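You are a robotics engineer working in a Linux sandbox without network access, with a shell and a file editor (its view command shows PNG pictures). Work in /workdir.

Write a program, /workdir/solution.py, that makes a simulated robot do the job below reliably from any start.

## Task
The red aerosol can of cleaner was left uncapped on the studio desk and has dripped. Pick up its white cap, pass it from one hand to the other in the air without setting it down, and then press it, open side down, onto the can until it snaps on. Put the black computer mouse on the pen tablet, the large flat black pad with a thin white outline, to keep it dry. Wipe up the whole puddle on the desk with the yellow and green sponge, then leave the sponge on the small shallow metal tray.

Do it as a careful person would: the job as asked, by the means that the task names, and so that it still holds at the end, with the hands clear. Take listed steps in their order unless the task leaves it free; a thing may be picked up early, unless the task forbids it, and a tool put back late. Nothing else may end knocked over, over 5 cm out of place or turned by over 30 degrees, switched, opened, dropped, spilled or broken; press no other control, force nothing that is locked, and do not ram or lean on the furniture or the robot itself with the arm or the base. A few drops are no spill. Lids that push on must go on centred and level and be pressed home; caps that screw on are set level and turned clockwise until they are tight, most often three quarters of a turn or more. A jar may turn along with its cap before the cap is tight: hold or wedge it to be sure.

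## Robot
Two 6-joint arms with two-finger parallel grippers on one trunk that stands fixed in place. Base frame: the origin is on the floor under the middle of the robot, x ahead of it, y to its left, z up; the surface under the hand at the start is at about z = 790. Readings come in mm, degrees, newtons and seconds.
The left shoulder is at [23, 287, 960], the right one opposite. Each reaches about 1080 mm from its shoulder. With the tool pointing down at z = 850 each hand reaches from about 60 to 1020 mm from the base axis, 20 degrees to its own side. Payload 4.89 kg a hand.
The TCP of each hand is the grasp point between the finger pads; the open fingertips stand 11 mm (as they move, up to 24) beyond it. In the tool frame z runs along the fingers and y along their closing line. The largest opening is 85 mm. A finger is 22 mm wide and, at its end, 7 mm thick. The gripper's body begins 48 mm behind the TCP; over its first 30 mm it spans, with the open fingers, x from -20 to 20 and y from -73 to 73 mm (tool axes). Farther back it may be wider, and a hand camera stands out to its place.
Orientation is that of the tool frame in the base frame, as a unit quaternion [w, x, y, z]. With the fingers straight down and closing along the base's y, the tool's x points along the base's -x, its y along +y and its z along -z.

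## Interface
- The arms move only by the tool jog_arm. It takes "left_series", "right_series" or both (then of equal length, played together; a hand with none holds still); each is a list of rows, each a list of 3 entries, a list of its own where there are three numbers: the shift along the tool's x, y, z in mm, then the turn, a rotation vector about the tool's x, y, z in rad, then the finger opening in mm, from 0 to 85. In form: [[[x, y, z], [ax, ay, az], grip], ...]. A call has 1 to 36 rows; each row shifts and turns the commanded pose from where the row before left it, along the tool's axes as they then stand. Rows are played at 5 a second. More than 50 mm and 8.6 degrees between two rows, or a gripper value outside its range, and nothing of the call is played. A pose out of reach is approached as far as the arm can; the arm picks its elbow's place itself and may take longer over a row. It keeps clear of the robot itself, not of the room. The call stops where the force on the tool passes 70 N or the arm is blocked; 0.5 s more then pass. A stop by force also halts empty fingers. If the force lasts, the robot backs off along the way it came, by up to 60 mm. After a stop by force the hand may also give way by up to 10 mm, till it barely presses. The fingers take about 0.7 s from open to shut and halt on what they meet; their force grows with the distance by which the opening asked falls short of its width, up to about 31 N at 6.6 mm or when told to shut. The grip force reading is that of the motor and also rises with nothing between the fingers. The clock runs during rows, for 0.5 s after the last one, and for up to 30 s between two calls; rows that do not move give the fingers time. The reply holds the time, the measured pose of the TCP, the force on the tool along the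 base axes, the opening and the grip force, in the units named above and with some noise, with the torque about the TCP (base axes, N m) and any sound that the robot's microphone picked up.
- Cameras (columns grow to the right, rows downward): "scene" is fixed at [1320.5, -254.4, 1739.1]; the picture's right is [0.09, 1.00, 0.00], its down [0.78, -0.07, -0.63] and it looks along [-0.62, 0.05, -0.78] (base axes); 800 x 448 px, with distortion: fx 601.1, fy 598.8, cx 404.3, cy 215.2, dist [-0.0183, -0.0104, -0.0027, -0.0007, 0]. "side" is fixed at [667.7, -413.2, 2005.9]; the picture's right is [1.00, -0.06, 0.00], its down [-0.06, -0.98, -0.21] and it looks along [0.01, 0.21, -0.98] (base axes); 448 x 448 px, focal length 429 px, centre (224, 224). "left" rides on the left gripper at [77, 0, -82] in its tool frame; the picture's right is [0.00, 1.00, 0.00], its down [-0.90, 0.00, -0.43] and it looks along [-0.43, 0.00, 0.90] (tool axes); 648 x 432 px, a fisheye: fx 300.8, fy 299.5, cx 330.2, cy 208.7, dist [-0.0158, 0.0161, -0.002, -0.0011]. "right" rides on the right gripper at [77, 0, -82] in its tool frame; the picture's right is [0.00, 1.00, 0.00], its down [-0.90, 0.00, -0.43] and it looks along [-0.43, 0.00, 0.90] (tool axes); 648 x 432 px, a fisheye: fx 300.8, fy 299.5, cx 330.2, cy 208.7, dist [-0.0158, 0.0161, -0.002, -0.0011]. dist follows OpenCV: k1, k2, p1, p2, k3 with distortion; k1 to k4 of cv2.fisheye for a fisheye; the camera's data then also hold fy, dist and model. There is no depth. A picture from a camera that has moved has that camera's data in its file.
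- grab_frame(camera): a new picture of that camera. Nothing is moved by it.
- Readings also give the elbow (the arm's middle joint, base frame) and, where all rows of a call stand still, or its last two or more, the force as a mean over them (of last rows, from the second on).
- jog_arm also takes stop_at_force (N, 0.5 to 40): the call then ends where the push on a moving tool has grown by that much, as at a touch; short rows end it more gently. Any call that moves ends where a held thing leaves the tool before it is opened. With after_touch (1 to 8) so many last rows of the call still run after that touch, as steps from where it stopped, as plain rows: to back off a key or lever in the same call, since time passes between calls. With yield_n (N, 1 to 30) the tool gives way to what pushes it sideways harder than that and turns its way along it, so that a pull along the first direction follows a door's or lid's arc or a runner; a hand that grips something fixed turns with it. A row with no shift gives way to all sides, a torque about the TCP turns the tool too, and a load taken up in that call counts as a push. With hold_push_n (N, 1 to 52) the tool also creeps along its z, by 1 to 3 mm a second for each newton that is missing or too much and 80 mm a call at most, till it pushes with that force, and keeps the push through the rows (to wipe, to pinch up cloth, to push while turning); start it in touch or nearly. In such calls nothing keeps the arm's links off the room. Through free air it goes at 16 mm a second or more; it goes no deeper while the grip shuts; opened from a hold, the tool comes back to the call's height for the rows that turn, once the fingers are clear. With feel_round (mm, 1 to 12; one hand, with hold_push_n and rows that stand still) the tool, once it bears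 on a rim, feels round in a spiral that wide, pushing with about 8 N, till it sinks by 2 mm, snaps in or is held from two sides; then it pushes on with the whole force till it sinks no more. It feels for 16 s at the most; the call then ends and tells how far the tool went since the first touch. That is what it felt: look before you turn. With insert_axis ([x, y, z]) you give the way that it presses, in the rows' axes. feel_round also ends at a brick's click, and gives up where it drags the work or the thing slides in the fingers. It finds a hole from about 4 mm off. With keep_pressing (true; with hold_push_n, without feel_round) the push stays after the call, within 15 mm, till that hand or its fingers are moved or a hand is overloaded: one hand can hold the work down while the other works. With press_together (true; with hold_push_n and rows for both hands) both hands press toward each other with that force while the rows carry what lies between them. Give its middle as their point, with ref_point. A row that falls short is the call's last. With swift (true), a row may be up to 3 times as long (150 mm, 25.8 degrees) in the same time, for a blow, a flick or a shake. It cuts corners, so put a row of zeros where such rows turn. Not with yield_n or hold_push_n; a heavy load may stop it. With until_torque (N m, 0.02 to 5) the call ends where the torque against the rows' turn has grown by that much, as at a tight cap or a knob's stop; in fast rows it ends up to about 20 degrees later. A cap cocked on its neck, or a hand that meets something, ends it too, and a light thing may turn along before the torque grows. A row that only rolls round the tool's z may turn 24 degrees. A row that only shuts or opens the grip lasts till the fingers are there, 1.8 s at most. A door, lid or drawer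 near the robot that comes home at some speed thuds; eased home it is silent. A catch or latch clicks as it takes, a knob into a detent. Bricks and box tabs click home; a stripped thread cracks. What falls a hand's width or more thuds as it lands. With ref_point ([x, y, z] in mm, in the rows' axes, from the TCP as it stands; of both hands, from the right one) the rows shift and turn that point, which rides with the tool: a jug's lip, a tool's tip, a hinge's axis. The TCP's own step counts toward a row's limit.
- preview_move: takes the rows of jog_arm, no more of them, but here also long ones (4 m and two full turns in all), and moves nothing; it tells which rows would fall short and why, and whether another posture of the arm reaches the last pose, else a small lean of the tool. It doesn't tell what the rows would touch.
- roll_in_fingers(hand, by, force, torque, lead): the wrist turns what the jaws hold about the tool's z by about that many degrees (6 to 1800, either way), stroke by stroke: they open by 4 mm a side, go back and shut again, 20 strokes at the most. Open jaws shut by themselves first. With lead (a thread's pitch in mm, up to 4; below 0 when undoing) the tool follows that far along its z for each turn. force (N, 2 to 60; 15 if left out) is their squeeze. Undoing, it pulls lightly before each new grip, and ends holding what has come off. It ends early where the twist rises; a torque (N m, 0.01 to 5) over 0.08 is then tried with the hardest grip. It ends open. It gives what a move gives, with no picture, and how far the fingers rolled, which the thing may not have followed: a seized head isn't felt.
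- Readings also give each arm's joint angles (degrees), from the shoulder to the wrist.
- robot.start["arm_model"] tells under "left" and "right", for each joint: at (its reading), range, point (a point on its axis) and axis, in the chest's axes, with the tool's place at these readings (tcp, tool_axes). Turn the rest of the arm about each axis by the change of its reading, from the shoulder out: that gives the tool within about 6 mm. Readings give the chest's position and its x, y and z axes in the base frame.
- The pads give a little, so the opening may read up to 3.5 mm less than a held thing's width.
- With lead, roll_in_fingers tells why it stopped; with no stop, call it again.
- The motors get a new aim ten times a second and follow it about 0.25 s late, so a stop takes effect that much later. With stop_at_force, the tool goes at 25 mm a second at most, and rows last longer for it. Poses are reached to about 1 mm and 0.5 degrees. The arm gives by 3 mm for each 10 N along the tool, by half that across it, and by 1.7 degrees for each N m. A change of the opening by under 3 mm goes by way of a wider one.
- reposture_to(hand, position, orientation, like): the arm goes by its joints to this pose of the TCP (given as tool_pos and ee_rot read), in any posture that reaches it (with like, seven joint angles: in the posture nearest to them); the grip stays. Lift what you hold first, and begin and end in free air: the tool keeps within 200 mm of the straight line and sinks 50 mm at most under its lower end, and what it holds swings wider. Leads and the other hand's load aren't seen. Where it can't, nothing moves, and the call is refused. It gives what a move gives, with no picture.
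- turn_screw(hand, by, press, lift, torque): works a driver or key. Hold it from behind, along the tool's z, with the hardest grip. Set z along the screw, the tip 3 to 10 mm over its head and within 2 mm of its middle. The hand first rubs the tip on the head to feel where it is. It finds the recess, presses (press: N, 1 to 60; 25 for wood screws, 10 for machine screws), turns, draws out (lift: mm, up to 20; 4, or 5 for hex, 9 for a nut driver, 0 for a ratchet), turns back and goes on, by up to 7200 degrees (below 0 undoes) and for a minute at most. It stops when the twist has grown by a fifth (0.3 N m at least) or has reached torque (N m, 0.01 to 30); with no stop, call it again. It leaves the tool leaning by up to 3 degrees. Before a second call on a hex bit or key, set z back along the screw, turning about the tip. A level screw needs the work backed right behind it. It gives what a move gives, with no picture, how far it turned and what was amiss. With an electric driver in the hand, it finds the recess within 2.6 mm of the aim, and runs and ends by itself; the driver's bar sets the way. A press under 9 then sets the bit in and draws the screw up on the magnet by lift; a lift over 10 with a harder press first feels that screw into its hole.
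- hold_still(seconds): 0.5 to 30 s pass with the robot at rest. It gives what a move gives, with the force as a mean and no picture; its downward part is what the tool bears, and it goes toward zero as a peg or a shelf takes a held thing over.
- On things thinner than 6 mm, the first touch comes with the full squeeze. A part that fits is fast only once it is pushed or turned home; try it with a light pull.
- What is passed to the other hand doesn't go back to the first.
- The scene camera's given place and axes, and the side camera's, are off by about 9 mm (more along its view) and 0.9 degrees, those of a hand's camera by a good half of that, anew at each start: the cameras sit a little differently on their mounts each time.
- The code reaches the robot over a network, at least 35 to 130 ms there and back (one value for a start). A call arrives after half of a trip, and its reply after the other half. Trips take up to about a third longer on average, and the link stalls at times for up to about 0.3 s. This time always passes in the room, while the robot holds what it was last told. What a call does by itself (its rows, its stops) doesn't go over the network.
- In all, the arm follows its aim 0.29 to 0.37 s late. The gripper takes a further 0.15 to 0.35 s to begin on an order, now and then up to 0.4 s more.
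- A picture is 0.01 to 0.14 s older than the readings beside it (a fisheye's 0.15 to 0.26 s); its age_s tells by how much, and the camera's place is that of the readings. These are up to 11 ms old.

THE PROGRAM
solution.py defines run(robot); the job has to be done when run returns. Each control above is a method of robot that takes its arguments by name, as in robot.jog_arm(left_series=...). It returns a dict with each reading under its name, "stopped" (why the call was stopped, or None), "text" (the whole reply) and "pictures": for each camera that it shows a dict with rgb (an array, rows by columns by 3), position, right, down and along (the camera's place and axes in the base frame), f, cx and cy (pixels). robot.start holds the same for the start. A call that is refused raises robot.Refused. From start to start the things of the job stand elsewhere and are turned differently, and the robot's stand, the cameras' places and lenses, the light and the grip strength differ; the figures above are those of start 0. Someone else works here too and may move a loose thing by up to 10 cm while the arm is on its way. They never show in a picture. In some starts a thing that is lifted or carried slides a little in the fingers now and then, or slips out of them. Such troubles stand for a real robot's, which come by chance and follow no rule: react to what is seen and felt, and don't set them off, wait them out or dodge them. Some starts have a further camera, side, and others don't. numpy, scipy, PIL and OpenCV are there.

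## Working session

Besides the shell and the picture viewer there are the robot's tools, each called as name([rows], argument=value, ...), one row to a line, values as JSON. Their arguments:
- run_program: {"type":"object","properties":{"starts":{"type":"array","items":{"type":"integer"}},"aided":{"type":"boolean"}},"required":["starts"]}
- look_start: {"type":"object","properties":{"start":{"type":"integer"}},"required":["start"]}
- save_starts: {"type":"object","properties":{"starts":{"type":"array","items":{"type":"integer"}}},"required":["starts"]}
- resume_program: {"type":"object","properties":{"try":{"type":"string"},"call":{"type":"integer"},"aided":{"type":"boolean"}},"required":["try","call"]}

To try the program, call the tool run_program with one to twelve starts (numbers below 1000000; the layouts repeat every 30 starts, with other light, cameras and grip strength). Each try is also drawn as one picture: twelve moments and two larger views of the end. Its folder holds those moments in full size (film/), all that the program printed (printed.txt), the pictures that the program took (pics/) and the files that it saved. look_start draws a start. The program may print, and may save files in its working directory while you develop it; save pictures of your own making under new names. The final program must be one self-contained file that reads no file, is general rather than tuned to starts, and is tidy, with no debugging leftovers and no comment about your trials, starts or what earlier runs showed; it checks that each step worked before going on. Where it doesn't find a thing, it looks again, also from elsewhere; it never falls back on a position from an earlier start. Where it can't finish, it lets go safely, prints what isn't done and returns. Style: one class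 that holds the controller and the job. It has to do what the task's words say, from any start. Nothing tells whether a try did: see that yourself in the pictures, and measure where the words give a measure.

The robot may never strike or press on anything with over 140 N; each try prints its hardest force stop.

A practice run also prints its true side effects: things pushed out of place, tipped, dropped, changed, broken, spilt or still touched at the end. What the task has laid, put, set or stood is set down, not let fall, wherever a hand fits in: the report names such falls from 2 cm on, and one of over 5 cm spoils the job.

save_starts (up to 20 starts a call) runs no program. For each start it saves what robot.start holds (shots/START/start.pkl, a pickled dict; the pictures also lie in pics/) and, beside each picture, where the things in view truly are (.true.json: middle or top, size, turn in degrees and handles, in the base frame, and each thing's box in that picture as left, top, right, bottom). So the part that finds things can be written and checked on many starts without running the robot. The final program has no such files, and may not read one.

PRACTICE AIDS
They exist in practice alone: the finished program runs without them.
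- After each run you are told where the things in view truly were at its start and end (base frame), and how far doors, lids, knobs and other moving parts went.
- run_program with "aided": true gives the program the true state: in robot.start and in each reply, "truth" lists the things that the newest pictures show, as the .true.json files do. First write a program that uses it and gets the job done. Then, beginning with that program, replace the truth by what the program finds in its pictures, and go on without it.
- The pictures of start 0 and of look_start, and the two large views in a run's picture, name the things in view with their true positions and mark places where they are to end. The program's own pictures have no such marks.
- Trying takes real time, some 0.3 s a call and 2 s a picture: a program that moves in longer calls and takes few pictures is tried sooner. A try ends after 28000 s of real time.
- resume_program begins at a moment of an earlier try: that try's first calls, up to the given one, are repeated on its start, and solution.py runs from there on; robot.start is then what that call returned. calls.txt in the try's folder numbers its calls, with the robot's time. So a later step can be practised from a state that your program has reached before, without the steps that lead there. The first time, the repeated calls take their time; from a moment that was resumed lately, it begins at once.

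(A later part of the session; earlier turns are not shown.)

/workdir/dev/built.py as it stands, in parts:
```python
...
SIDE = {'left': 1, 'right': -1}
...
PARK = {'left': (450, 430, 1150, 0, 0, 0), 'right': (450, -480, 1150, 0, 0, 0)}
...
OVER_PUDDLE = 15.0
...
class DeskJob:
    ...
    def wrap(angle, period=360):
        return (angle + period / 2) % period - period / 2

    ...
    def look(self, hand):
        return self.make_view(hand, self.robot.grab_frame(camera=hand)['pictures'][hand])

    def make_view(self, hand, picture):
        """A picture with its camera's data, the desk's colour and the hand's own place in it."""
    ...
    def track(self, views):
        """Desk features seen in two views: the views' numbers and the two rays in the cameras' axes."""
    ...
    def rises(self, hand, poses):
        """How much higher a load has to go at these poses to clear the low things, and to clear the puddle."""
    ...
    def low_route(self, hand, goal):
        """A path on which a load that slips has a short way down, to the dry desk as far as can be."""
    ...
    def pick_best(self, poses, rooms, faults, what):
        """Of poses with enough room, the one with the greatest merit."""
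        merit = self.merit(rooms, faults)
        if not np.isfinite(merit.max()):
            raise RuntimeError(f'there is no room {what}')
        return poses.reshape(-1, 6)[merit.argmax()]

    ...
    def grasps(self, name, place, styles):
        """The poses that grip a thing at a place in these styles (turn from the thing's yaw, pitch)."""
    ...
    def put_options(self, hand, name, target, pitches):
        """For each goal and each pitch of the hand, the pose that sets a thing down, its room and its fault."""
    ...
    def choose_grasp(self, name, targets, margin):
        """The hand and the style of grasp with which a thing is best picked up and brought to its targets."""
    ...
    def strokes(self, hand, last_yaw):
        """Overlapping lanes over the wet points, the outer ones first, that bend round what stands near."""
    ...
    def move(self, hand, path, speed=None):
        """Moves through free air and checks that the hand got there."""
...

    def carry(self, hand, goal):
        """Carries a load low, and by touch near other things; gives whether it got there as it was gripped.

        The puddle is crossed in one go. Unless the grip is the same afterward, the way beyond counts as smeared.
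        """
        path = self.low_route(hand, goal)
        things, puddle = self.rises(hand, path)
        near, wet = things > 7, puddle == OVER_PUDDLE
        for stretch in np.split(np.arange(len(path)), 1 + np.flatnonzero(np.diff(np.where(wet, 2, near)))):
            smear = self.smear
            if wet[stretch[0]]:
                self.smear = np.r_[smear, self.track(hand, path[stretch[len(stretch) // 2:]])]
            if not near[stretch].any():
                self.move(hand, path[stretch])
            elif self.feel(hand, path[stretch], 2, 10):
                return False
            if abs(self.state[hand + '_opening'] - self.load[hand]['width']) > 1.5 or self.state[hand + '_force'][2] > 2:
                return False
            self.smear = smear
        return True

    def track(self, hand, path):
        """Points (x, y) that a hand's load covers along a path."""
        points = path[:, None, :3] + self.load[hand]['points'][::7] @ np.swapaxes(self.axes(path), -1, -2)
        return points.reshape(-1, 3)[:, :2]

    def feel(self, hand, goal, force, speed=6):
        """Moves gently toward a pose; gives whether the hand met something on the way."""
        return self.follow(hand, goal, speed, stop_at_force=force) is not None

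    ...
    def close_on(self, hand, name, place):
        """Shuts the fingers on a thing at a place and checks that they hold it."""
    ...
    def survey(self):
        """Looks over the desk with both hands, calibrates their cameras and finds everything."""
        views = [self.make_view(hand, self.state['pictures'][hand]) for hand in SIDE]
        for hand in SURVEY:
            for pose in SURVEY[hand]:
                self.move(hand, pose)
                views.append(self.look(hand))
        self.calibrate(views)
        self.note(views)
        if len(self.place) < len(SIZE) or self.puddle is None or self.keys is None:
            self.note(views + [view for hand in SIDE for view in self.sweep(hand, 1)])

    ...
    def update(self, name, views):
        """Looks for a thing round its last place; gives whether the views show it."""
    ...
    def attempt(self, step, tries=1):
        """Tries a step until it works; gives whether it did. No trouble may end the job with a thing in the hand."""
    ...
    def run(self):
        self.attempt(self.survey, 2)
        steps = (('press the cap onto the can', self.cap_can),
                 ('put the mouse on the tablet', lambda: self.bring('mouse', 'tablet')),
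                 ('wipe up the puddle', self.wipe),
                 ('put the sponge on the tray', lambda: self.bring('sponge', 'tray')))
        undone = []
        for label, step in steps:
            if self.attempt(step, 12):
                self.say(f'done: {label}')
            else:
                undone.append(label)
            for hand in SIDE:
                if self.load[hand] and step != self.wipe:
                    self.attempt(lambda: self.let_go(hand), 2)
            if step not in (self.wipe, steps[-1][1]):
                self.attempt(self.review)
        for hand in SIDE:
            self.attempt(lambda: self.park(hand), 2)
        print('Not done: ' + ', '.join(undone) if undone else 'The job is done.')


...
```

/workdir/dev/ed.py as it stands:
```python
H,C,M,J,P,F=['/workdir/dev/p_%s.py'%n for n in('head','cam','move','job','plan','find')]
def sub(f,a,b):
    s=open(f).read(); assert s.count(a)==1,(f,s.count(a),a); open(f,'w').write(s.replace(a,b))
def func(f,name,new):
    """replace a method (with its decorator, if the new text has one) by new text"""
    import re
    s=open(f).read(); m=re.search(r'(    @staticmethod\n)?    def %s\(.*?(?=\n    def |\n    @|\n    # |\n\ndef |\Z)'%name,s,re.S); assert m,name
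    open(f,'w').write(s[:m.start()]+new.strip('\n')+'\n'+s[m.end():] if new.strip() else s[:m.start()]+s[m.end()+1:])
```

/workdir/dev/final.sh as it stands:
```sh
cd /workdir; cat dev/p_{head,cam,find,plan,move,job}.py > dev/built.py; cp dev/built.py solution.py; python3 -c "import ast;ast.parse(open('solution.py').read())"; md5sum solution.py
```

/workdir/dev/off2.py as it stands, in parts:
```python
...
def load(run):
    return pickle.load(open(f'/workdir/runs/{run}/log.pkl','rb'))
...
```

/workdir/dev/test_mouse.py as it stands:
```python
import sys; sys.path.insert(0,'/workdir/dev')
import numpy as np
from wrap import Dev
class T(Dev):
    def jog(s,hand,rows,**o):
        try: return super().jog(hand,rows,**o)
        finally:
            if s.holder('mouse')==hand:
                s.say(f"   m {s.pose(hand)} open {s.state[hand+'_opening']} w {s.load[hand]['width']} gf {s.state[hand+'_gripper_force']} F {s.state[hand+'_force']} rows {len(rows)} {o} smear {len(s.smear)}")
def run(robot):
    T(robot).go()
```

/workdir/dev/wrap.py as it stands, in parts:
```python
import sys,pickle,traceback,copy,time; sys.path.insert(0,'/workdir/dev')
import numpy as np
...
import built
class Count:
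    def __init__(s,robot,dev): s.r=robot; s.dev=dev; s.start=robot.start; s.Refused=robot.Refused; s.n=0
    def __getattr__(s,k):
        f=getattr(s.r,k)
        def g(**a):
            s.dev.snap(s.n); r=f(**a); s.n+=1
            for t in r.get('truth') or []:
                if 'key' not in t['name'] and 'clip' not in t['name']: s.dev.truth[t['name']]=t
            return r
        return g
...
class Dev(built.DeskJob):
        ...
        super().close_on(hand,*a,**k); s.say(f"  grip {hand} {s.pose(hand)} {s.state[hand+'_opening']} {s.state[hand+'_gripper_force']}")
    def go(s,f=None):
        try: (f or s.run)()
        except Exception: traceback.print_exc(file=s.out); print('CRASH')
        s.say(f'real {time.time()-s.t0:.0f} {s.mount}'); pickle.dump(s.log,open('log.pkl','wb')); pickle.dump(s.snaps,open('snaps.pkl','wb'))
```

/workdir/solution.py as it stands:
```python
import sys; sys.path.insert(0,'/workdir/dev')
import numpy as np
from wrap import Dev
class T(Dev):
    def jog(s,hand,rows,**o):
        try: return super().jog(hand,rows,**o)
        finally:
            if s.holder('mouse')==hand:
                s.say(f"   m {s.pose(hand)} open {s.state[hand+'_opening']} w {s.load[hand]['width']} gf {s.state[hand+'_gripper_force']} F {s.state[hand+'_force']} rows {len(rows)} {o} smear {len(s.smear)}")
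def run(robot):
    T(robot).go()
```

```bash
cd /workdir; cat > dev/e1.py <<'END'
import sys; sys.path.insert(0,'/workdir/dev')
from ed import *
func(M,'carry','''    def carry(self, hand, goal):
        """Carries a load low, and by touch near other things; gives whether it got there as it was gripped.

        The puddle is crossed in one go. Unless the grip is the same afterward, the way beyond counts as smeared.
        """
        path, width = self.low_route(hand, goal), self.load[hand]['width']
        things, puddle = self.rises(hand, path)
        near, wet = things > 7, puddle == OVER_PUDDLE
        for stretch in np.split(np.arange(len(path)), 1 + np.flatnonzero(np.diff(np.where(wet, 2, near)))):
            smear = self.smear
            if wet[stretch[0]]:
                self.smear = np.r_[smear, self.footprint(hand, path[stretch[len(stretch) // 2:]])]
            if not near[stretch].any():
                self.move(hand, path[stretch])
            elif self.feel(hand, path[stretch], 2, 10):
                return False
            if abs(self.state[hand + '_opening'] - width) > 1.5 or self.state[hand + '_force'][2] > 2:
                return False
            self.smear = smear
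        return True
''')
sub(M,"def track(self, hand, path)","def footprint(self, hand, path)")
sub(J,"views = [self.make_view(hand, self.state['pictures'][hand]) for hand in SIDE]","views = [self.look(hand) for hand in SIDE]")
sub(J,"        self.attempt(self.survey, 2)\n","""        if not self.attempt(self.survey, 3):
            print('Nothing is done: the desk could not be surveyed.')
            return
""")
END
python3 dev/e1.py
cat > dev/lint.py <<'END'
import ast,collections,re,sys
src=open('/workdir/dev/built.py').read(); t=ast.parse(src)
cls=[n for n in t.body if isinstance(n,ast.ClassDef)][0]
names=[n.name for n in cls.body if isinstance(n,ast.FunctionDef)]
stored={n.attr for n in ast.walk(cls) if isinstance(n,ast.Attribute) and isinstance(n.ctx,ast.Store)}
used={n.attr for n in ast.walk(t) if isinstance(n,ast.Attribute) and isinstance(n.value,ast.Name) and n.value.id=='self' and isinstance(n.ctx,ast.Load)}
print('duplicate',[k for k,v in collections.Counter(names).items() if v>1],'clash',stored&set(names),'undefined',used-stored-set(names),'unused',(set(names)|stored)-used-{'__init__','run'})
print('long',[i+1 for i,l in enumerate(src.split('\n')) if len(l)>120])
print('unused const',[n.targets[0].id for n in t.body if isinstance(n,ast.Assign) and len(re.findall(r'\b%s\b'%n.targets[0].id,src))<2])
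END
grep -q lint dev/final.sh || echo '; python3 dev/lint.py' | sed 's/^; //' >> dev/final.sh; bash dev/final.sh
python3 - <<'END'
s=open('/workdir/dev/wrap.py').read()
if 'class Abort' not in s:
    s=s.replace("class Count:","class Abort(BaseException): pass\nclass Count:")
    s=s.replace("    def go(s,f=None):\n        try: (f or s.run)()\n        except Exception:","""    def attempt(s,step,tries=1):
        def guarded():
            if s.state['time']>800: raise Abort('too long')
            try: step()
            except (RuntimeError,s.robot.Refused): raise
            except Exception as e: traceback.print_exc(file=s.out); raise Abort(repr(e))
        return super().attempt(guarded,tries)
    def go(s,f=None):
        try: (f or s.run)()
        except (Exception,Abort):""")
    open('/workdir/dev/wrap.py','w').write(s)
END
cat > dev/t_carry.py <<'END'
import sys,pickle,time; sys.path.insert(0,'/workdir/dev')
import numpy as np, built, cv2
from scipy.spatial.transform import Rotation
np.set_printoptions(suppress=True,precision=0,linewidth=200)
class Stub(built.DeskJob):
    def __init__(s):
        class R: start={}
        super().__init__(R); s.poses={h:np.array(built.PARK[h],float) for h in built.SIDE}
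    def pose(s,h): return s.poses[h].copy()
    def follow(s,h,path,speed=None,**o):
        path=np.reshape(path,(-1,6)); s.poses[h]=path[-1].copy(); s.trace.append((path,bool(o),len(s.smear)))
        if s.fail and len(s.smear): s.state[h+'_opening']=66
for run in sys.argv[1:]:
    sn=pickle.load(open(f'/workdir/runs/{run}/snaps.pkl','rb')); sn=sn[max(sn)]
    for fail in (0,1):
        j=Stub(); j.__dict__.update({k:(dict(v) if isinstance(v,dict) else v) for k,v in sn.items() if k in('place','wet','puddle','keys','front','spare','capped')})
        j.trace=[]; j.fail=fail; j.state={'time':0}
        for h in built.SIDE: j.state.update({h+'_opening':85,h+'_force':[0,0,0],h+'_gripper_force':30})
        hand,style=j.choose_grasp('mouse',['tablet'],1)
        j.poses[hand]=j.grasps('mouse',j.place['mouse'],style); j.state[hand+'_opening']=74
        j.fingers=lambda *a:None
        j.close_on(hand,'mouse',j.place['mouse']); j.load[hand]['pitch']=style[1]; j.poses[hand][2]+=10
        poses,rooms,faults=j.put_options(hand,'mouse','tablet',[style[1]]); pose=j.pick_best(poses,rooms,faults,'')
        t=time.process_time(); ok=j.carry(hand,pose)
        print(run,hand,ok,f'{time.process_time()-t:.1f}s smear',len(j.smear),' | '.join(f"{p[-1][:2]} h{p[:,2].max()-790-j.load[hand]['height']:.0f}{' feel' if o else ''}{' WET' if n else ''}" for p,o,n in j.trace))
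        if fail:
            j.load[hand]=None; j.poses[hand]=np.array(built.PARK[hand],float); j.state[hand+'_opening']=85
            for margin in (9,1,-30):
                hand,style=j.choose_grasp('sponge',['puddle','tray'],margin)
                if hand: break
            j.poses[hand]=j.grasps('sponge',j.place['sponge'],style); j.state[hand+'_opening']=40
            j.close_on(hand,'sponge',j.place['sponge']); j.load[hand]['pitch']=style[1]
            j.wet=np.r_[j.wet,j.smear]; t=time.process_time(); lanes=j.strokes(hand,None)
            path=np.concatenate([np.linspace(l[:-1],l[1:],3).reshape(-1,6) for l in lanes])
            loc=(j.wet@(1,1j)-(path[:,:2]@(1,1j))[:,None])*np.exp(-1j*np.radians(path[:,3:4]))
            cov=((abs(loc.real)<46)&(abs(loc.imag)<30)).any(0)
            print('    wipe',hand,len(lanes),'lanes yaw',path[0,3],'length',sum(np.linalg.norm(np.diff(l[:,:2],axis=0),axis=1).sum() for l in lanes).round(),'cover puddle %.3f smear %.3f'%(cov[:len(j.puddle)].mean(),cov[len(j.puddle):].mean()),'smear box',j.smear.min(0),j.smear.max(0),f'{time.process_time()-t:.1f}s')
END
timeout 500 python3 dev/t_carry.py $(cd runs; ls -d 034_*)
```

```text
730ec1b746306d2f183ff99baab24b7d  solution.py
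duplicate [] clash set() undefined set() unused set()
long []
unused const []
034_start131 right True 4.3s smear 0 [558. 209.] h22 | [540. -33.] h25 WET | [ 565. -176.] h23 | [ 751. -391.] h21 feel
034_start131 right False 4.8s smear 832 [558. 209.] h22 | [540. -33.] h25 WET
    wipe left 6 lanes yaw -15.0 length 1913.0 cover puddle 1.000 smear 1.000 smear box [486. -73.] [604. 123.] 8.9s
034_start132 right True 4.3s smear 0 [549. 208.] h19 | [580. -51.] h25 WET | [ 621. -168.] h21 | [ 652. -255.] h27 feel | [ 661. -288.] h16 | [ 664. -594.] h21 feel
034_start132 right False 4.4s smear 780 [549. 208.] h19 | [580. -51.] h25 WET
    wipe left 5 lanes yaw 0.0 length 1560.0 cover puddle 1.000 smear 1.000 smear box [508. -89.] [636. 111.] 9.2s
034_start133 right True 4.3s smear 0 [644. 200.] h24 | [570. -49.] h25 feel WET | [ 579. -139.] h22 | [ 751. -390.] h21 feel
034_start133 right False 4.8s smear 884 [644. 200.] h24 | [570. -49.] h25 feel WET
    wipe left 4 lanes yaw -15.0 length 1352.0 cover puddle 1.000 smear 1.000 smear box [520. -91.] [647. 114.] 8.8s
034_start134 right True 4.8s smear 0 [609. -27.] h25 WET | [ 640. -107.] h23 | [ 699. -389.] h21 feel
034_start134 right False 7.2s smear 884 [609. -27.] h25 WET
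    wipe left 5 lanes yaw 15.0 length 1612.0 cover puddle 1.000 smear 1.000 smear box [511. -73.] [660. 127.] 10.8s
034_start135 right True 5.6s smear 0 [648. -52.] h31 feel WET | [ 666. -113.] h22 | [ 801. -388.] h21 feel
034_start135 right False 6.3s smear 988 [648. -52.] h31 feel WET
    wipe right 4 lanes yaw 0.0 length 1296.0 cover puddle 1.000 smear 1.000 smear box [591. -89.] [707.  80.] 10.3s
034_start136 right True 6.0s smear 0 [630. 163.] h21 | [602. -93.] h25 WET | [ 622. -297.] h21 | [ 799. -438.] h24 feel
034_start136 right False 6.0s smear 832 [630. 163.] h21 | [602. -93.] h25 WET
    wipe right 5 lanes yaw 0.0 length 1620.0 cover puddle 1.000 smear 1.000 smear box [ 550. -137.] [673.  55.] 10.7s
```

```bash
cd /workdir; cp dev/test_mouse.py solution.py
```

```text
(no output)
```

run_program(starts=[139,145,138,140])

```text
start 139: the program ran to its end; ended at 420 s after 142 calls; force stops 0; side effects: none; picture: runs/039_start139/film.png
truly, at the start (base frame, mm): lid middle [580.0, -130.0, 816.0], turned -90.0 degrees; oven cleaner can middle [665.0, -114.0, 887.0], turned -42.0 degrees; computer mouse middle [523.0, 173.0, 811.0], turned -153.0 degrees; pen tablet middle [740.0, -440.0, 794.0], turned -87.0 degrees; bench sponge middle [720.0, 10.0, 806.0]; parts tray middle [551.0, -411.0, 797.0], turned -23.0 degrees; stage piano c sharp five key middle [477.0, 124.0, 736.0], turned to -0.0 degrees (shut 0.0, open 3.0); stage piano d sharp five key middle [477.0, 96.0, 736.0], turned to -0.0 degrees (shut 0.0, open 3.0); stage piano a sharp four key middle [477.0, 166.0, 736.0], turned to -0.0 degrees (shut 0.0, open 3.0); stage piano f sharp five key middle [477.0, 54.0, 736.0], turned to -0.0 degrees (shut 0.0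, open 3.0); stage piano g sharp four key middle [477.0, 193.0, 736.0], turned to -0.0 degrees (shut 0.0, open 3.0); stage piano g sharp five key middle [477.0, 28.0, 736.0], turned to -0.0 degrees (shut 0.0, open 3.0); stage piano f sharp four key middle [477.0, 219.0, 736.0], turned to -0.0 degrees (shut 0.0, open 3.0); stage piano a sharp five key middle [477.0, 1.0, 736.0], turned to -0.0 degrees (shut 0.0, open 3.0); stage piano d five key middle [442.0, 110.0, 728.0], turned to -0.0 degrees (shut 0.0, open 3.0); stage piano g sharp seven key middle [477.0, -303.0, 736.0], turned to -0.0 degrees (shut 0.0, open 3.0)
truly, at the end (base frame, mm): lid middle [665.0, -114.0, 980.0], turned -133.0 degrees; oven cleaner can middle [665.0, -114.0, 887.0], turned -42.0 degrees; computer mouse middle [747.0, -440.0, 819.0], turned 120.0 degrees; pen tablet middle [740.0, -440.0, 794.0], turned -87.0 degrees; bench sponge middle [550.0, -411.0, 820.0]; parts tray middle [551.0, -411.0, 797.0], turned -23.0 degrees; wrist rest middle [615.0, 530.0, 798.0], turned -89.0 degrees; stage piano d sharp three key middle [477.0, 427.0, 736.0], turned to -0.0 degrees (shut 0.0, open 3.0); stage piano c sharp three key middle [477.0, 454.0, 736.0], turned to -0.0 degrees (shut 0.0, open 3.0); stage piano f sharp three key middle [477.0, 384.0, 736.0], turned to -0.0 degrees (shut 0.0, open 3.0); stage piano a sharp two key middle [477.0, 497.0, 736.0], turned to -0.0 degrees (shut 0.0, open 3.0); stage piano g sharp three key middle [477.0, 358.0, 736.0], turned to -0.0 degrees (shut 0.0, open 3.0); stage piano d three key middle [442.0, 441.0, 728.0], turned to -0.0 degrees (shut 0.0, open 3.0); stage piano e three key middle [441.0, 415.0, 728.0], turned to -0.0 degrees (shut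 0.0, open 3.0); stage piano f three key middle [440.0, 396.0, 728.0], turned to -0.0 degrees (shut 0.0, open 3.0); stage piano c three key middle [441.0, 466.0, 728.0], turned to -0.0 degrees (shut 0.0, open 3.0)
truly, parts that move: stage piano c sharp five key turns from 0 (shut) to 3 (open) degrees: -0 at the start, -0 to -0 on the way, -0 at the end; stage piano d sharp five key turns from 0 (shut) to 3 (open) degrees: -0 at the start, -0 to -0 on the way, -0 at the end; stage piano a sharp four key turns from 0 (shut) to 3 (open) degrees: -0 at the start, -0 to -0 on the way, -0 at the end; stage piano f sharp five key turns from 0 (shut) to 3 (open) degrees: -0 at the start, -0 to -0 on the way, -0 at the end; stage piano g sharp four key turns from 0 (shut) to 3 (open) degrees: -0 at the start, -0 to -0 on the way, -0 at the end; stage piano g sharp five key turns from 0 (shut) to 3 (open) degrees: -0 at the start, -0 to -0 on the way, -0 at the end; stage piano f sharp four key turns from 0 (shut) to 3 (open) degrees: -0 at the start, -0 to -0 on the way, -0 at the end; stage piano a sharp five key turns from 0 (shut) to 3 (open) degrees: -0 at the start, -0 to -0 on the way, -0 at the end
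The job is done.

start 145: the program ran to its end; ended at 356 s after 125 calls; force stops 0; side effects: none; picture: runs/039_start145/film.png
truly, at the start (base frame, mm): lid middle [530.0, -80.0, 816.0], turned -90.0 degrees; oven cleaner can middle [623.0, -84.0, 887.0], turned 117.0 degrees; computer mouse middle [565.0, 223.0, 811.0], turned -114.0 degrees; pen tablet middle [690.0, -390.0, 794.0], turned -87.0 degrees; bench sponge middle [689.0, 85.0, 806.0]; parts tray middle [493.0, -184.0, 797.0], turned -103.0 degrees; workstation c five key middle [829.0, 226.0, 854.0], turned to -0.0 degrees (shut 0.0, open 3.0); workstation d five key middle [829.0, 200.0, 854.0], turned to -0.0 degrees (shut 0.0, open 3.0); workstation b four key middle [828.0, 245.0, 854.0], turned to -0.0 degrees (shut 0.0, open 3.0); workstation e five key middle [829.0, 174.0, 854.0], turned to -0.0 degrees (shut 0.0, open 3.0); workstation a four key middle [827.0, 270.0, 854.0], turned to -0.0 degrees (shut 0.0, open 3.0); workstation f five key middle [828.0, 155.0, 854.0], turned to -0.0 degrees (shut 0.0, open 3.0); workstation g five key middle [827.0, 130.0, 854.0], turned to -0.0 degrees (shut 0.0, open 3.0); workstation g four key middle [827.0, 295.0, 854.0], turned to -0.0 degrees (shut 0.0, open 3.0); workstation a five key middle [827.0, 105.0, 854.0], turned to -0.0 degrees (shut 0.0, open 3.0); workstation f four key middle [828.0, 320.0, 854.0], turned to -0.0 degrees (shut 0.0, open 3.0)
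truly, at the end (base frame, mm): lid middle [623.0, -84.0, 980.0], turned -95.0 degrees; oven cleaner can middle [623.0, -84.0, 887.0], turned 116.0 degrees; computer mouse middle [700.0, -388.0, 819.0], turned -119.0 degrees; pen tablet middle [690.0, -390.0, 794.0], turned -87.0 degrees; bench sponge middle [493.0, -181.0, 820.0]; parts tray middle [493.0, -184.0, 797.0], turned -103.0 degrees; wrist rest middle [565.0, 580.0, 798.0], turned -89.0 degrees; stage piano f sharp three key middle [427.0, 434.0, 736.0], turned to -0.0 degrees (shut 0.0, open 3.0); stage piano g sharp three key middle [427.0, 408.0, 736.0], turned to -0.0 degrees (shut 0.0, open 3.0); stage piano d sharp three key middle [427.0, 476.0, 736.0], turned to -0.0 degrees (shut 0.0, open 3.0); stage piano a sharp three key middle [427.0, 381.0, 736.0], turned to -0.0 degrees (shut 0.0, open 3.0); stage piano c sharp three key middle [427.0, 504.0, 736.0], turned to -0.0 degrees (shut 0.0, open 3.0); stage piano c sharp four key middle [427.0, 339.0, 736.0], turned to -0.0 degrees (shut 0.0, open 3.0); stage piano g three key middle [390.0, 420.0, 728.0], turned to -0.0 degrees (shut 0.0, open 3.0); stage piano f three key middle [390.0, 446.0, 728.0], turned to -0.0 degrees (shut 0.0, open 3.0); stage piano e three key middle [391.0, 465.0, 728.0], turned to -0.0 degrees (shut 0.0, open 3.0)
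truly, parts that move: workstation c five key turns from 0 (shut) to 3 (open) degrees: -0 at the start, -0 to -0 on the way, -0 at the end; workstation d five key turns from 0 (shut) to 3 (open) degrees: -0 at the start, -0 to -0 on the way, -0 at the end; workstation b four key turns from 0 (shut) to 3 (open) degrees: -0 at the start, -0 to -0 on the way, -0 at the end; workstation e five key turns from 0 (shut) to 3 (open) degrees: -0 at the start, -0 to -0 on the way, -0 at the end; workstation a four key turns from 0 (shut) to 3 (open) degrees: -0 at the start, -0 to -0 on the way, -0 at the end; workstation f five key turns from 0 (shut) to 3 (open) degrees: -0 at the start, -0 to -0 on the way, -0 at the end; workstation g five key turns from 0 (shut) to 3 (open) degrees: -0 at the start, -0 to -0 on the way, -0 at the end; workstation g four key turns from 0 (shut) to 3 (open) degrees: -0 at the start, -0 to -0 on the way, -0 at the end
The job is done.

start 138: the program ran to its end; ended at 415 s after 142 calls; force stops 0; side effects: none; picture: runs/039_start138/film.png
truly, at the start (base frame, mm): lid middle [580.0, -80.0, 816.0], turned -90.0 degrees; oven cleaner can middle [668.0, -99.0, 887.0], turned -169.0 degrees; computer mouse middle [656.0, 264.0, 811.0], turned 150.0 degrees; pen tablet middle [740.0, -390.0, 794.0], turned -87.0 degrees; bench sponge middle [706.0, 37.0, 806.0]; parts tray middle [500.0, -186.0, 797.0], turned 105.0 degrees; stage piano a sharp seven key middle [477.0, -279.0, 736.0], turned to -0.0 degrees (shut 0.0, open 3.0); stage piano g sharp seven key middle [477.0, -253.0, 736.0], turned to -0.0 degrees (shut 0.0, open 3.0); stage piano f sharp seven key middle [477.0, -227.0, 736.0], turned to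 -0.0 degrees (shut 0.0, open 3.0); stage piano c eight key middle [450.0, -312.0, 728.0], turned to -0.0 degrees (shut 0.0, open 3.0); stage piano b seven key middle [440.0, -291.0, 728.0], turned to -0.0 degrees (shut 0.0, open 3.0); stage piano a seven key middle [439.0, -266.0, 728.0], turned to -0.0 degrees (shut 0.0, open 3.0); stage piano g seven key middle [439.0, -240.0, 728.0], turned to -0.0 degrees (shut 0.0, open 3.0); stage piano d sharp seven key middle [477.0, -184.0, 736.0], turned to -0.0 degrees (shut 0.0, open 3.0); stage piano f seven key middle [440.0, -215.0, 728.0], turned to -0.0 degrees (shut 0.0, open 3.0); stage piano e seven key middle [441.0, -196.0, 728.0], turned to -0.0 degrees (shut 0.0, open 3.0)
truly, at the end (base frame, mm): lid middle [668.0, -99.0, 980.0], turned -113.0 degrees; oven cleaner can middle [668.0, -99.0, 887.0], turned -169.0 degrees; computer mouse middle [752.0, -388.0, 819.0], turned 117.0 degrees; pen tablet middle [740.0, -390.0, 794.0], turned -87.0 degrees; bench sponge middle [501.0, -183.0, 820.0]; parts tray middle [500.0, -186.0, 797.0], turned 105.0 degrees; stage piano f sharp three key middle [477.0, 434.0, 736.0], turned to -0.0 degrees (shut 0.0, open 3.0); stage piano g sharp three key middle [477.0, 408.0, 736.0], turned to -0.0 degrees (shut 0.0, open 3.0); wrist rest middle [615.0, 580.0, 798.0], turned -89.0 degrees; stage piano d sharp three key middle [477.0, 476.0, 736.0], turned to -0.0 degrees (shut 0.0, open 3.0); stage piano a sharp three key middle [477.0, 381.0, 736.0], turned to -0.0 degrees (shut 0.0, open 3.0); stage piano g three key middle [440.0, 420.0, 728.0], turned to -0.0 degrees (shut 0.0, open 3.0); stage piano f three key middle [440.0, 446.0, 728.0], turned to -0.0 degrees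 (shut 0.0, open 3.0); stage piano c sharp three key middle [477.0, 504.0, 736.0], turned to -0.0 degrees (shut 0.0, open 3.0); stage piano e three key middle [441.0, 465.0, 728.0], turned to -0.0 degrees (shut 0.0, open 3.0); stage piano a three key middle [440.0, 395.0, 728.0], turned to -0.0 degrees (shut 0.0, open 3.0)
truly, parts that move: stage piano a sharp seven key turns from 0 (shut) to 3 (open) degrees: -0 at the start, -0 to -0 on the way, -0 at the end; stage piano g sharp seven key turns from 0 (shut) to 3 (open) degrees: -0 at the start, -0 to -0 on the way, -0 at the end; stage piano f sharp seven key turns from 0 (shut) to 3 (open) degrees: -0 at the start, -0 to -0 on the way, -0 at the end; stage piano c eight key turns from 0 (shut) to 3 (open) degrees: -0 at the start, -0 to -0 on the way, -0 at the end; stage piano b seven key turns from 0 (shut) to 3 (open) degrees: -0 at the start, -0 to -0 on the way, -0 at the end; stage piano a seven key turns from 0 (shut) to 3 (open) degrees: -0 at the start, -0 to -0 on the way, -0 at the end; stage piano g seven key turns from 0 (shut) to 3 (open) degrees: -0 at the start, -0 to -0 on the way, -0 at the end; stage piano d sharp seven key turns from 0 (shut) to 3 (open) degrees: -0 at the start, -0 to -0 on the way, -0 at the end
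The job is done.

start 140: the program ran to its end; ended at 349 s after 126 calls; force stops 0; side effects: none; picture: runs/039_start140/film.png
truly, at the start (base frame, mm): lid middle [630.0, -130.0, 816.0], turned -90.0 degrees; oven cleaner can middle [760.0, -104.0, 887.0], turned 65.0 degrees; computer mouse middle [751.0, 198.0, 811.0], turned 109.0 degrees; pen tablet middle [700.0, -612.0, 794.0], turned -99.0 degrees; bench sponge middle [790.0, 41.0, 806.0]; parts tray middle [708.0, -257.0, 797.0], turned -93.0 degrees; stage piano a sharp four key middle [527.0, 166.0, 736.0], turned to -0.0 degrees (shut 0.0, open 3.0); stage piano g sharp four key middle [527.0, 193.0, 736.0], turned to -0.0 degrees (shut 0.0, open 3.0); stage piano c sharp five key middle [527.0, 124.0, 736.0], turned to -0.0 degrees (shut 0.0, open 3.0); stage piano f sharp four key middle [527.0, 219.0, 736.0], turned to -0.0 degrees (shut 0.0, open 3.0); stage piano d sharp five key middle [527.0, 96.0, 736.0], turned to -0.0 degrees (shut 0.0, open 3.0); stage piano b four key middle [490.0, 155.0, 728.0], turned to -0.0 degrees (shut 0.0, open 3.0); stage piano a four key middle [489.0, 180.0, 728.0], turned to -0.0 degrees (shut 0.0, open 3.0); stage piano c five key middle [491.0, 136.0, 728.0], turned to -0.0 degrees (shut 0.0, open 3.0); stage piano g sharp seven key middle [527.0, -303.0, 736.0], turned to -0.0 degrees (shut 0.0, open 3.0); stage piano f sharp seven key middle [527.0, -276.0, 736.0], turned to -0.0 degrees (shut 0.0, open 3.0)
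truly, at the end (base frame, mm): lid middle [759.0, -104.0, 980.0], turned -86.0 degrees; oven cleaner can middle [759.0, -104.0, 887.0], turned 65.0 degrees; computer mouse middle [711.0, -614.0, 819.0], turned 121.0 degrees; pen tablet middle [700.0, -612.0, 794.0], turned -99.0 degrees; bench sponge middle [708.0, -258.0, 820.0]; parts tray middle [708.0, -257.0, 797.0], turned -93.0 degrees; stage piano d sharp three key middle [527.0, 427.0, 736.0], turned to -0.0 degrees (shut 0.0, open 3.0); stage piano c sharp three key middle [527.0, 454.0, 736.0], turned to -0.0 degrees (shut 0.0, open 3.0); stage piano d three key middle [492.0, 441.0, 728.0], turned to -0.0 degrees (shut 0.0, open 3.0); stage piano f sharp three key middle [527.0, 384.0, 736.0], turned to -0.0 degrees (shut 0.0, open 3.0); stage piano e three key middle [491.0, 415.0, 728.0], turned to -0.0 degrees (shut 0.0, open 3.0); wrist rest middle [665.0, 530.0, 798.0], turned -89.0 degrees; stage piano f three key middle [490.0, 396.0, 728.0], turned to -0.0 degrees (shut 0.0, open 3.0); stage piano c three key middle [491.0, 466.0, 728.0], turned to -0.0 degrees (shut 0.0, open 3.0); stage piano a sharp two key middle [527.0, 497.0, 736.0], turned to -0.0 degrees (shut 0.0, open 3.0); stage piano b two key middle [490.0, 485.0, 728.0], turned to -0.0 degrees (shut 0.0, open 3.0)
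truly, parts that move: stage piano a sharp four key turns from 0 (shut) to 3 (open) degrees: -0 at the start, -0 to -0 on the way, -0 at the end; stage piano g sharp four key turns from 0 (shut) to 3 (open) degrees: -0 at the start, -0 to -0 on the way, -0 at the end; stage piano c sharp five key turns from 0 (shut) to 3 (open) degrees: -0 at the start, -0 to -0 on the way, -0 at the end; stage piano f sharp four key turns from 0 (shut) to 3 (open) degrees: -0 at the start, -0 to -0 on the way, -0 at the end; stage piano d sharp five key turns from 0 (shut) to 3 (open) degrees: -0 at the start, -0 to -0 on the way, -0 at the end; stage piano b four key turns from 0 (shut) to 3 (open) degrees: -0 at the start, -0 to -0 on the way, -0 at the end; stage piano a four key turns from 0 (shut) to 3 (open) degrees: -0 at the start, -0 to -0 on the way, -0 at the end; stage piano c five key turns from 0 (shut) to 3 (open) degrees: -0 at the start, -0 to -0 on the way, -0 at the end
The job is done.
```

```bash
cd /workdir; for s in 139 145 138 140; do echo "== $s"; grep -v "  find " runs/039_start$s/out.txt | sed -n '/done: press/,$p' | cut -c1-190 | grep -v "stopped in row.*changed"; done
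```

```text
== 139
 106.2 c46 [16] done: press the cap onto the can
 146.3 c59 [20]   grip right [521.5 173.4 805.3 115.9   0.2  -0. ] 74.0 33.6
 147.6 c60 [20]    m [523.2 172.7 813.  115.9   0.2  -0. ] open 74.0 w 74.0 gf 33.6 F [-0.1, 0.6, -1.4] rows 3 {} smear 0
 153.1 c61 [20]    m [540.8 152.1 828.1 112.7   0.1  -0.1] open 74.0 w 74.0 gf 33.4 F [-0.3, 0.0, -1.2] rows 3 {} smear 0
 159.8 c63 [20] the mouse slipped out of the right hand
 164.7 c66 [21] the mouse is now at [562. -17.]
 179.3 c73 [23]   grip right [562.8 -14.3 805.5  72.8   0.2   0. ] 73.9 33.7
 180.6 c74 [23]    m [561.8 -14.4 812.6  72.8   0.1  -0.5] open 73.9 w 73.9 gf 33.3 F [-0.5, 0.6, -1.0] rows 3 {} smear 884
 187.8 c75 [23]    m [547.6 -88.5 829.3  48.8   0.1  -0.3] open 73.9 w 73.9 gf 33.3 F [-0.4, -0.2, -0.7] rows 6 {} smear 1144
 190.1 c76 [23]    m [ 577.1 -204.   822.3   44.7    0.3   -0.5] open 73.9 w 73.9 gf 33.8 F [-0.6, 0.4, -1.5] rows 8 {} smear 884
 203.5 c78 [23]    m [ 749.  -440.   826.5   30.1   -0.2    0.3] open 73.9 w 73.9 gf 33.5 F [0.4, -0.5, -1.3] rows 46 {'stop_at_force': 2} smear 884
 206.4 c80 [24]    m [ 749.3 -439.1  813.5   30.1   -0.1    0.3] open 73.9 w 73.9 gf 34.2 F [0.8, -0.1, 0.9] rows 15 {'stop_at_force': 2} smear 884
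 208.1 c81 [24] the mouse is set down at [ 749. -439.]
 218.3 c88 [27] done: put the mouse on the tablet
 257.8 c103 [31]   grip right [721.3   9.7 828.2 -90.1  20.1   0.3] 39.2 7.2
 282.6 c106 [31]   right [ 532.8 -192.1  834.3  -30.1   19.9   -0. ] F[0.0, -0.1, 1.6] stopped in row 18 (right hand): the force on the tool change 
 379.4 c125 [32] done: wipe up the puddle
 397.9 c130 [33]   right [ 550.3 -410.4  843.9  -22.9   20.2   -0.1] F[-0.2, -0.1, 1.6] stopped in row 22 (right hand): the force on the tool change 
 404.6 c134 [33] the sponge is set down at [ 550. -410.]
 414.8 c140 [36] done: put the sponge on the tray
 419.9 c142 [36] real 1654 {'left': array([ 0.1,  4.6, -1. ,  0.4, -0.1, -0.7]), 'right': array([ 3.2, -1.6, -7. ,  0.1, -0.2,  0. ])}
== 145
 101.8 c46 [16] done: press the cap onto the can
 142.1 c60 [20]   grip right [566.7 225.  805.5 -24.8   0.    0. ] 73.7 29.6
 143.4 c61 [20]    m [565.6 224.6 814.4 -25.    0.    0. ] open 73.7 w 73.7 gf 29.4 F [-0.4, 0.3, -1.6] rows 3 {} smear 0
 148.0 c62 [20]    m [561.9 213.6 824.4 -22.3   0.    0. ] open 73.7 w 73.7 gf 29.8 F [0.4, -0.3, -1.6] rows 2 {} smear 0
 151.9 c63 [20]    m [502.4 -43.3 831.1  -4.    0.2   0. ] open 73.7 w 73.7 gf 29.8 F [-0.5, -0.2, -0.6] rows 16 {} smear 728
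 153.2 c64 [20]    m [504.6 -64.  821.2  -5.2   0.1   0. ] open 73.7 w 73.7 gf 30.2 F [0.2, 0.4, -0.9] rows 3 {} smear 0
 170.3 c66 [20]    m [ 699.  -388.5  825.6  -30.    -0.3   -0.1] open 73.7 w 73.7 gf 29.5 F [-0.7, 0.5, -0.6] rows 60 {'stop_at_force': 2} smear 0
 173.2 c68 [21]    m [ 700.4 -388.4  813.4  -29.9   -0.4    0. ] open 73.7 w 73.7 gf 29.2 F [0.2, 1.0, 1.2] rows 15 {'stop_at_force': 2} smear 0
 175.0 c69 [21] the mouse is set down at [ 700. -388.]
 184.7 c75 [24] done: put the mouse on the tablet
 222.8 c88 [27] the sponge is drawn into the open
 236.0 c94 [29]   grip left [652.2 102.9 825.2 -94.9   0.1   0.1] 40.9 8.7
 307.8 c109 [30] done: wipe up the puddle
 332.8 c117 [31] the sponge is set down at [ 493. -182.]
 349.6 c124 [34] done: put the sponge on the tray
 355.8 c125 [34] real 1314 {'left': array([ 8.9,  2.5,  4.2,  0.5, -0.1,  0.5]), 'right': array([  3.2,  -0.5, -12.7,   0.1,  -0.1,   0.2])}
== 138
 106.2 c47 [16] done: press the cap onto the can
 140.5 c59 [20] the mouse is now at [567. 259.]
 152.3 c66 [22]   grip right [567.1 257.8 805.5  62.7  -0.1  -0.2] 73.7 22.3
 153.6 c67 [22]    m [567.6 257.1 813.6  62.7  -0.1  -0.2] open 73.7 w 73.7 gf 22.1 F [-1.0, 0.0, 0.0] rows 3 {} smear 0
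 160.1 c68 [22]    m [561.3 211.7 823.5  54.1  -0.5  -0.1] open 73.7 w 73.7 gf 22.9 F [-0.6, 0.3, -1.5] rows 4 {} smear 0
 163.8 c69 [22]    m [543.8 -31.8 833.1  25.5   0.7   0.3] open 56.7 w 73.7 gf 20.0 F [-0.8, 1.8, 8.4] rows 15 {} smear 624
 164.9 c70 [22]    m [545.9 -32.  833.7  25.5   0.1   0.1] open 56.3 w 73.7 gf 19.1 F [-4.0, 0.8, 14.0] rows 2 {} smear 624
 164.9 c70 [22] the mouse has shifted in the fingers or touched something
 167.3 c71 [22] the mouse is set down at [546. -32.]
 171.5 c74 [23] the mouse is now at [573. -18.]
 183.3 c80 [25]   grip right [569.8 -17.4 806.5  41.8  -0.    0.3] 74.1 23.0
 184.6 c81 [25]    m [569.1 -16.9 817.   41.9   0.   -0.3] open 74.1 w 74.1 gf 22.7 F [0.1, 0.1, -0.5] rows 3 {} smear 624
 192.1 c82 [25]    m [554.1 -45.7 831.5  16.    0.2  -0.1] open 74.1 w 74.1 gf 22.4 F [0.2, 0.7, -1.3] rows 7 {} smear 884
 193.4 c83 [25]    m [549.  -70.1 821.5   6.1  -0.1  -0.3] open 74.1 w 74.1 gf 22.1 F [-1.1, 0.2, -0.7] rows 3 {} smear 624
 210.7 c85 [25]    m [ 750.  -388.9  828.    30.1   -0.1    0. ] open 73.3 w 74.1 gf 21.7 F [-0.3, 0.3, -1.9] rows 61 {'stop_at_force': 2} smear 624
 213.7 c87 [26]    m [ 749.7 -389.5  814.4   30.1   -0.1    0. ] open 73.3 w 74.1 gf 22.1 F [0.6, -0.3, 0.4] rows 15 {'stop_at_force': 2} smear 624
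 215.4 c88 [26] the mouse is set down at [ 750. -390.]
 224.3 c94 [29] done: put the mouse on the tablet
 260.7 c108 [33]   grip left [709.1  34.4 825.2 -55.3   0.6  -0.1] 40.2 7.7
 370.9 c126 [34] done: wipe up the puddle
 394.1 c134 [35] the sponge is set down at [ 501. -186.]
 409.9 c141 [38] done: put the sponge on the tray
 414.8 c142 [38] real 1607 {'left': array([ 0.6,  3.9,  0.7,  0.1,  0.4, -0.1]), 'right': array([ 0.8,  1.1,  5. ,  0.2,  0. , -0.2])}
== 140
 106.5 c47 [16] done: press the cap onto the can
 141.5 c59 [20]   grip right [750.9 198.2 807.5  18.1   9.8  -0. ] 73.9 42.0
 142.7 c60 [20]    m [749.9 198.6 816.4  18.2   9.8   0.1] open 73.9 w 73.9 gf 41.3 F [-0.4, 0.2, -0.5] rows 3 {} smear 0
 149.7 c61 [20]    m [688.8 156.8 828.8  54.5   9.8   0.2] open 73.9 w 73.9 gf 41.4 F [0.4, 0.2, -1.9] rows 9 {} smear 0
 153.5 c62 [20]    m [609.7 -95.8 832.2  54.7  10.2  -0.1] open 73.9 w 73.9 gf 41.2 F [0.7, 0.0, -2.4] rows 16 {} smear 728
 157.0 c63 [20]    m [ 597.2 -318.7  823.6   40.7    9.7   -0.2] open 73.9 w 73.9 gf 41.2 F [0.1, 0.2, -0.7] rows 14 {} smear 0
 171.3 c65 [20]    m [ 711.3 -615.3  827.1   30.2    9.7    0.2] open 73.9 w 73.9 gf 40.9 F [0.1, 0.1, -2.0] rows 50 {'stop_at_force': 2} smear 0
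 173.9 c67 [21]    m [ 711.  -613.9  816.    30.2    9.7    0.2] open 73.9 w 73.9 gf 42.0 F [0.7, 0.0, -1.3] rows 14 {'stop_at_force': 2} smear 0
 175.6 c68 [21] the mouse is set down at [ 711. -614.]
 183.9 c74 [24] done: put the mouse on the tablet
 224.9 c88 [27] the sponge is drawn into the open
 247.3 c96 [29]   grip right [745.8  43.6 827.1  91.2  -9.8  -0.1] 40.4 7.8
 262.3 c99 [29]   right [721.2  99.1 832.2 149.8 -10.    0.4] F[0.1, 0.6, 1.5] stopped in row 18 (right hand): the force on the tool change 
 314.2 c111 [30] done: wipe up the puddle
 330.8 c115 [31]   right [ 707.8 -257.1  843.9   86.7   -9.6   -0.2] F[0.4, -0.7, 0.1] stopped in row 22 (right hand): the force on the tool change 
 337.5 c119 [31] the sponge is set down at [ 708. -257.]
 343.5 c125 [34] done: put the sponge on the tray
 349.0 c126 [34] real 1267 {'left': array([-3.5, -0.1, -3.8, -0.1,  0.1,  0.5]), 'right': array([ 0.8,  4. , -2.9,  0.5, -0.1, -0. ])}
```

```bash
cd /workdir; bash dev/final.sh; cp solution.py dev/solution_v5.py; md5sum solution.py; wc -l solution.py; ls runs | tail -15
```

```text
730ec1b746306d2f183ff99baab24b7d  solution.py
duplicate [] clash set() undefined set() unused set()
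long []
unused const []
730ec1b746306d2f183ff99baab24b7d  solution.py
1614 solution.py
035_start149
035_start150
035_start163
036_start145
037_start145
038_start124
038_start138
038_start139
038_start140
038_start143
038_start145
039_start138
039_start139
039_start140
039_start145
```

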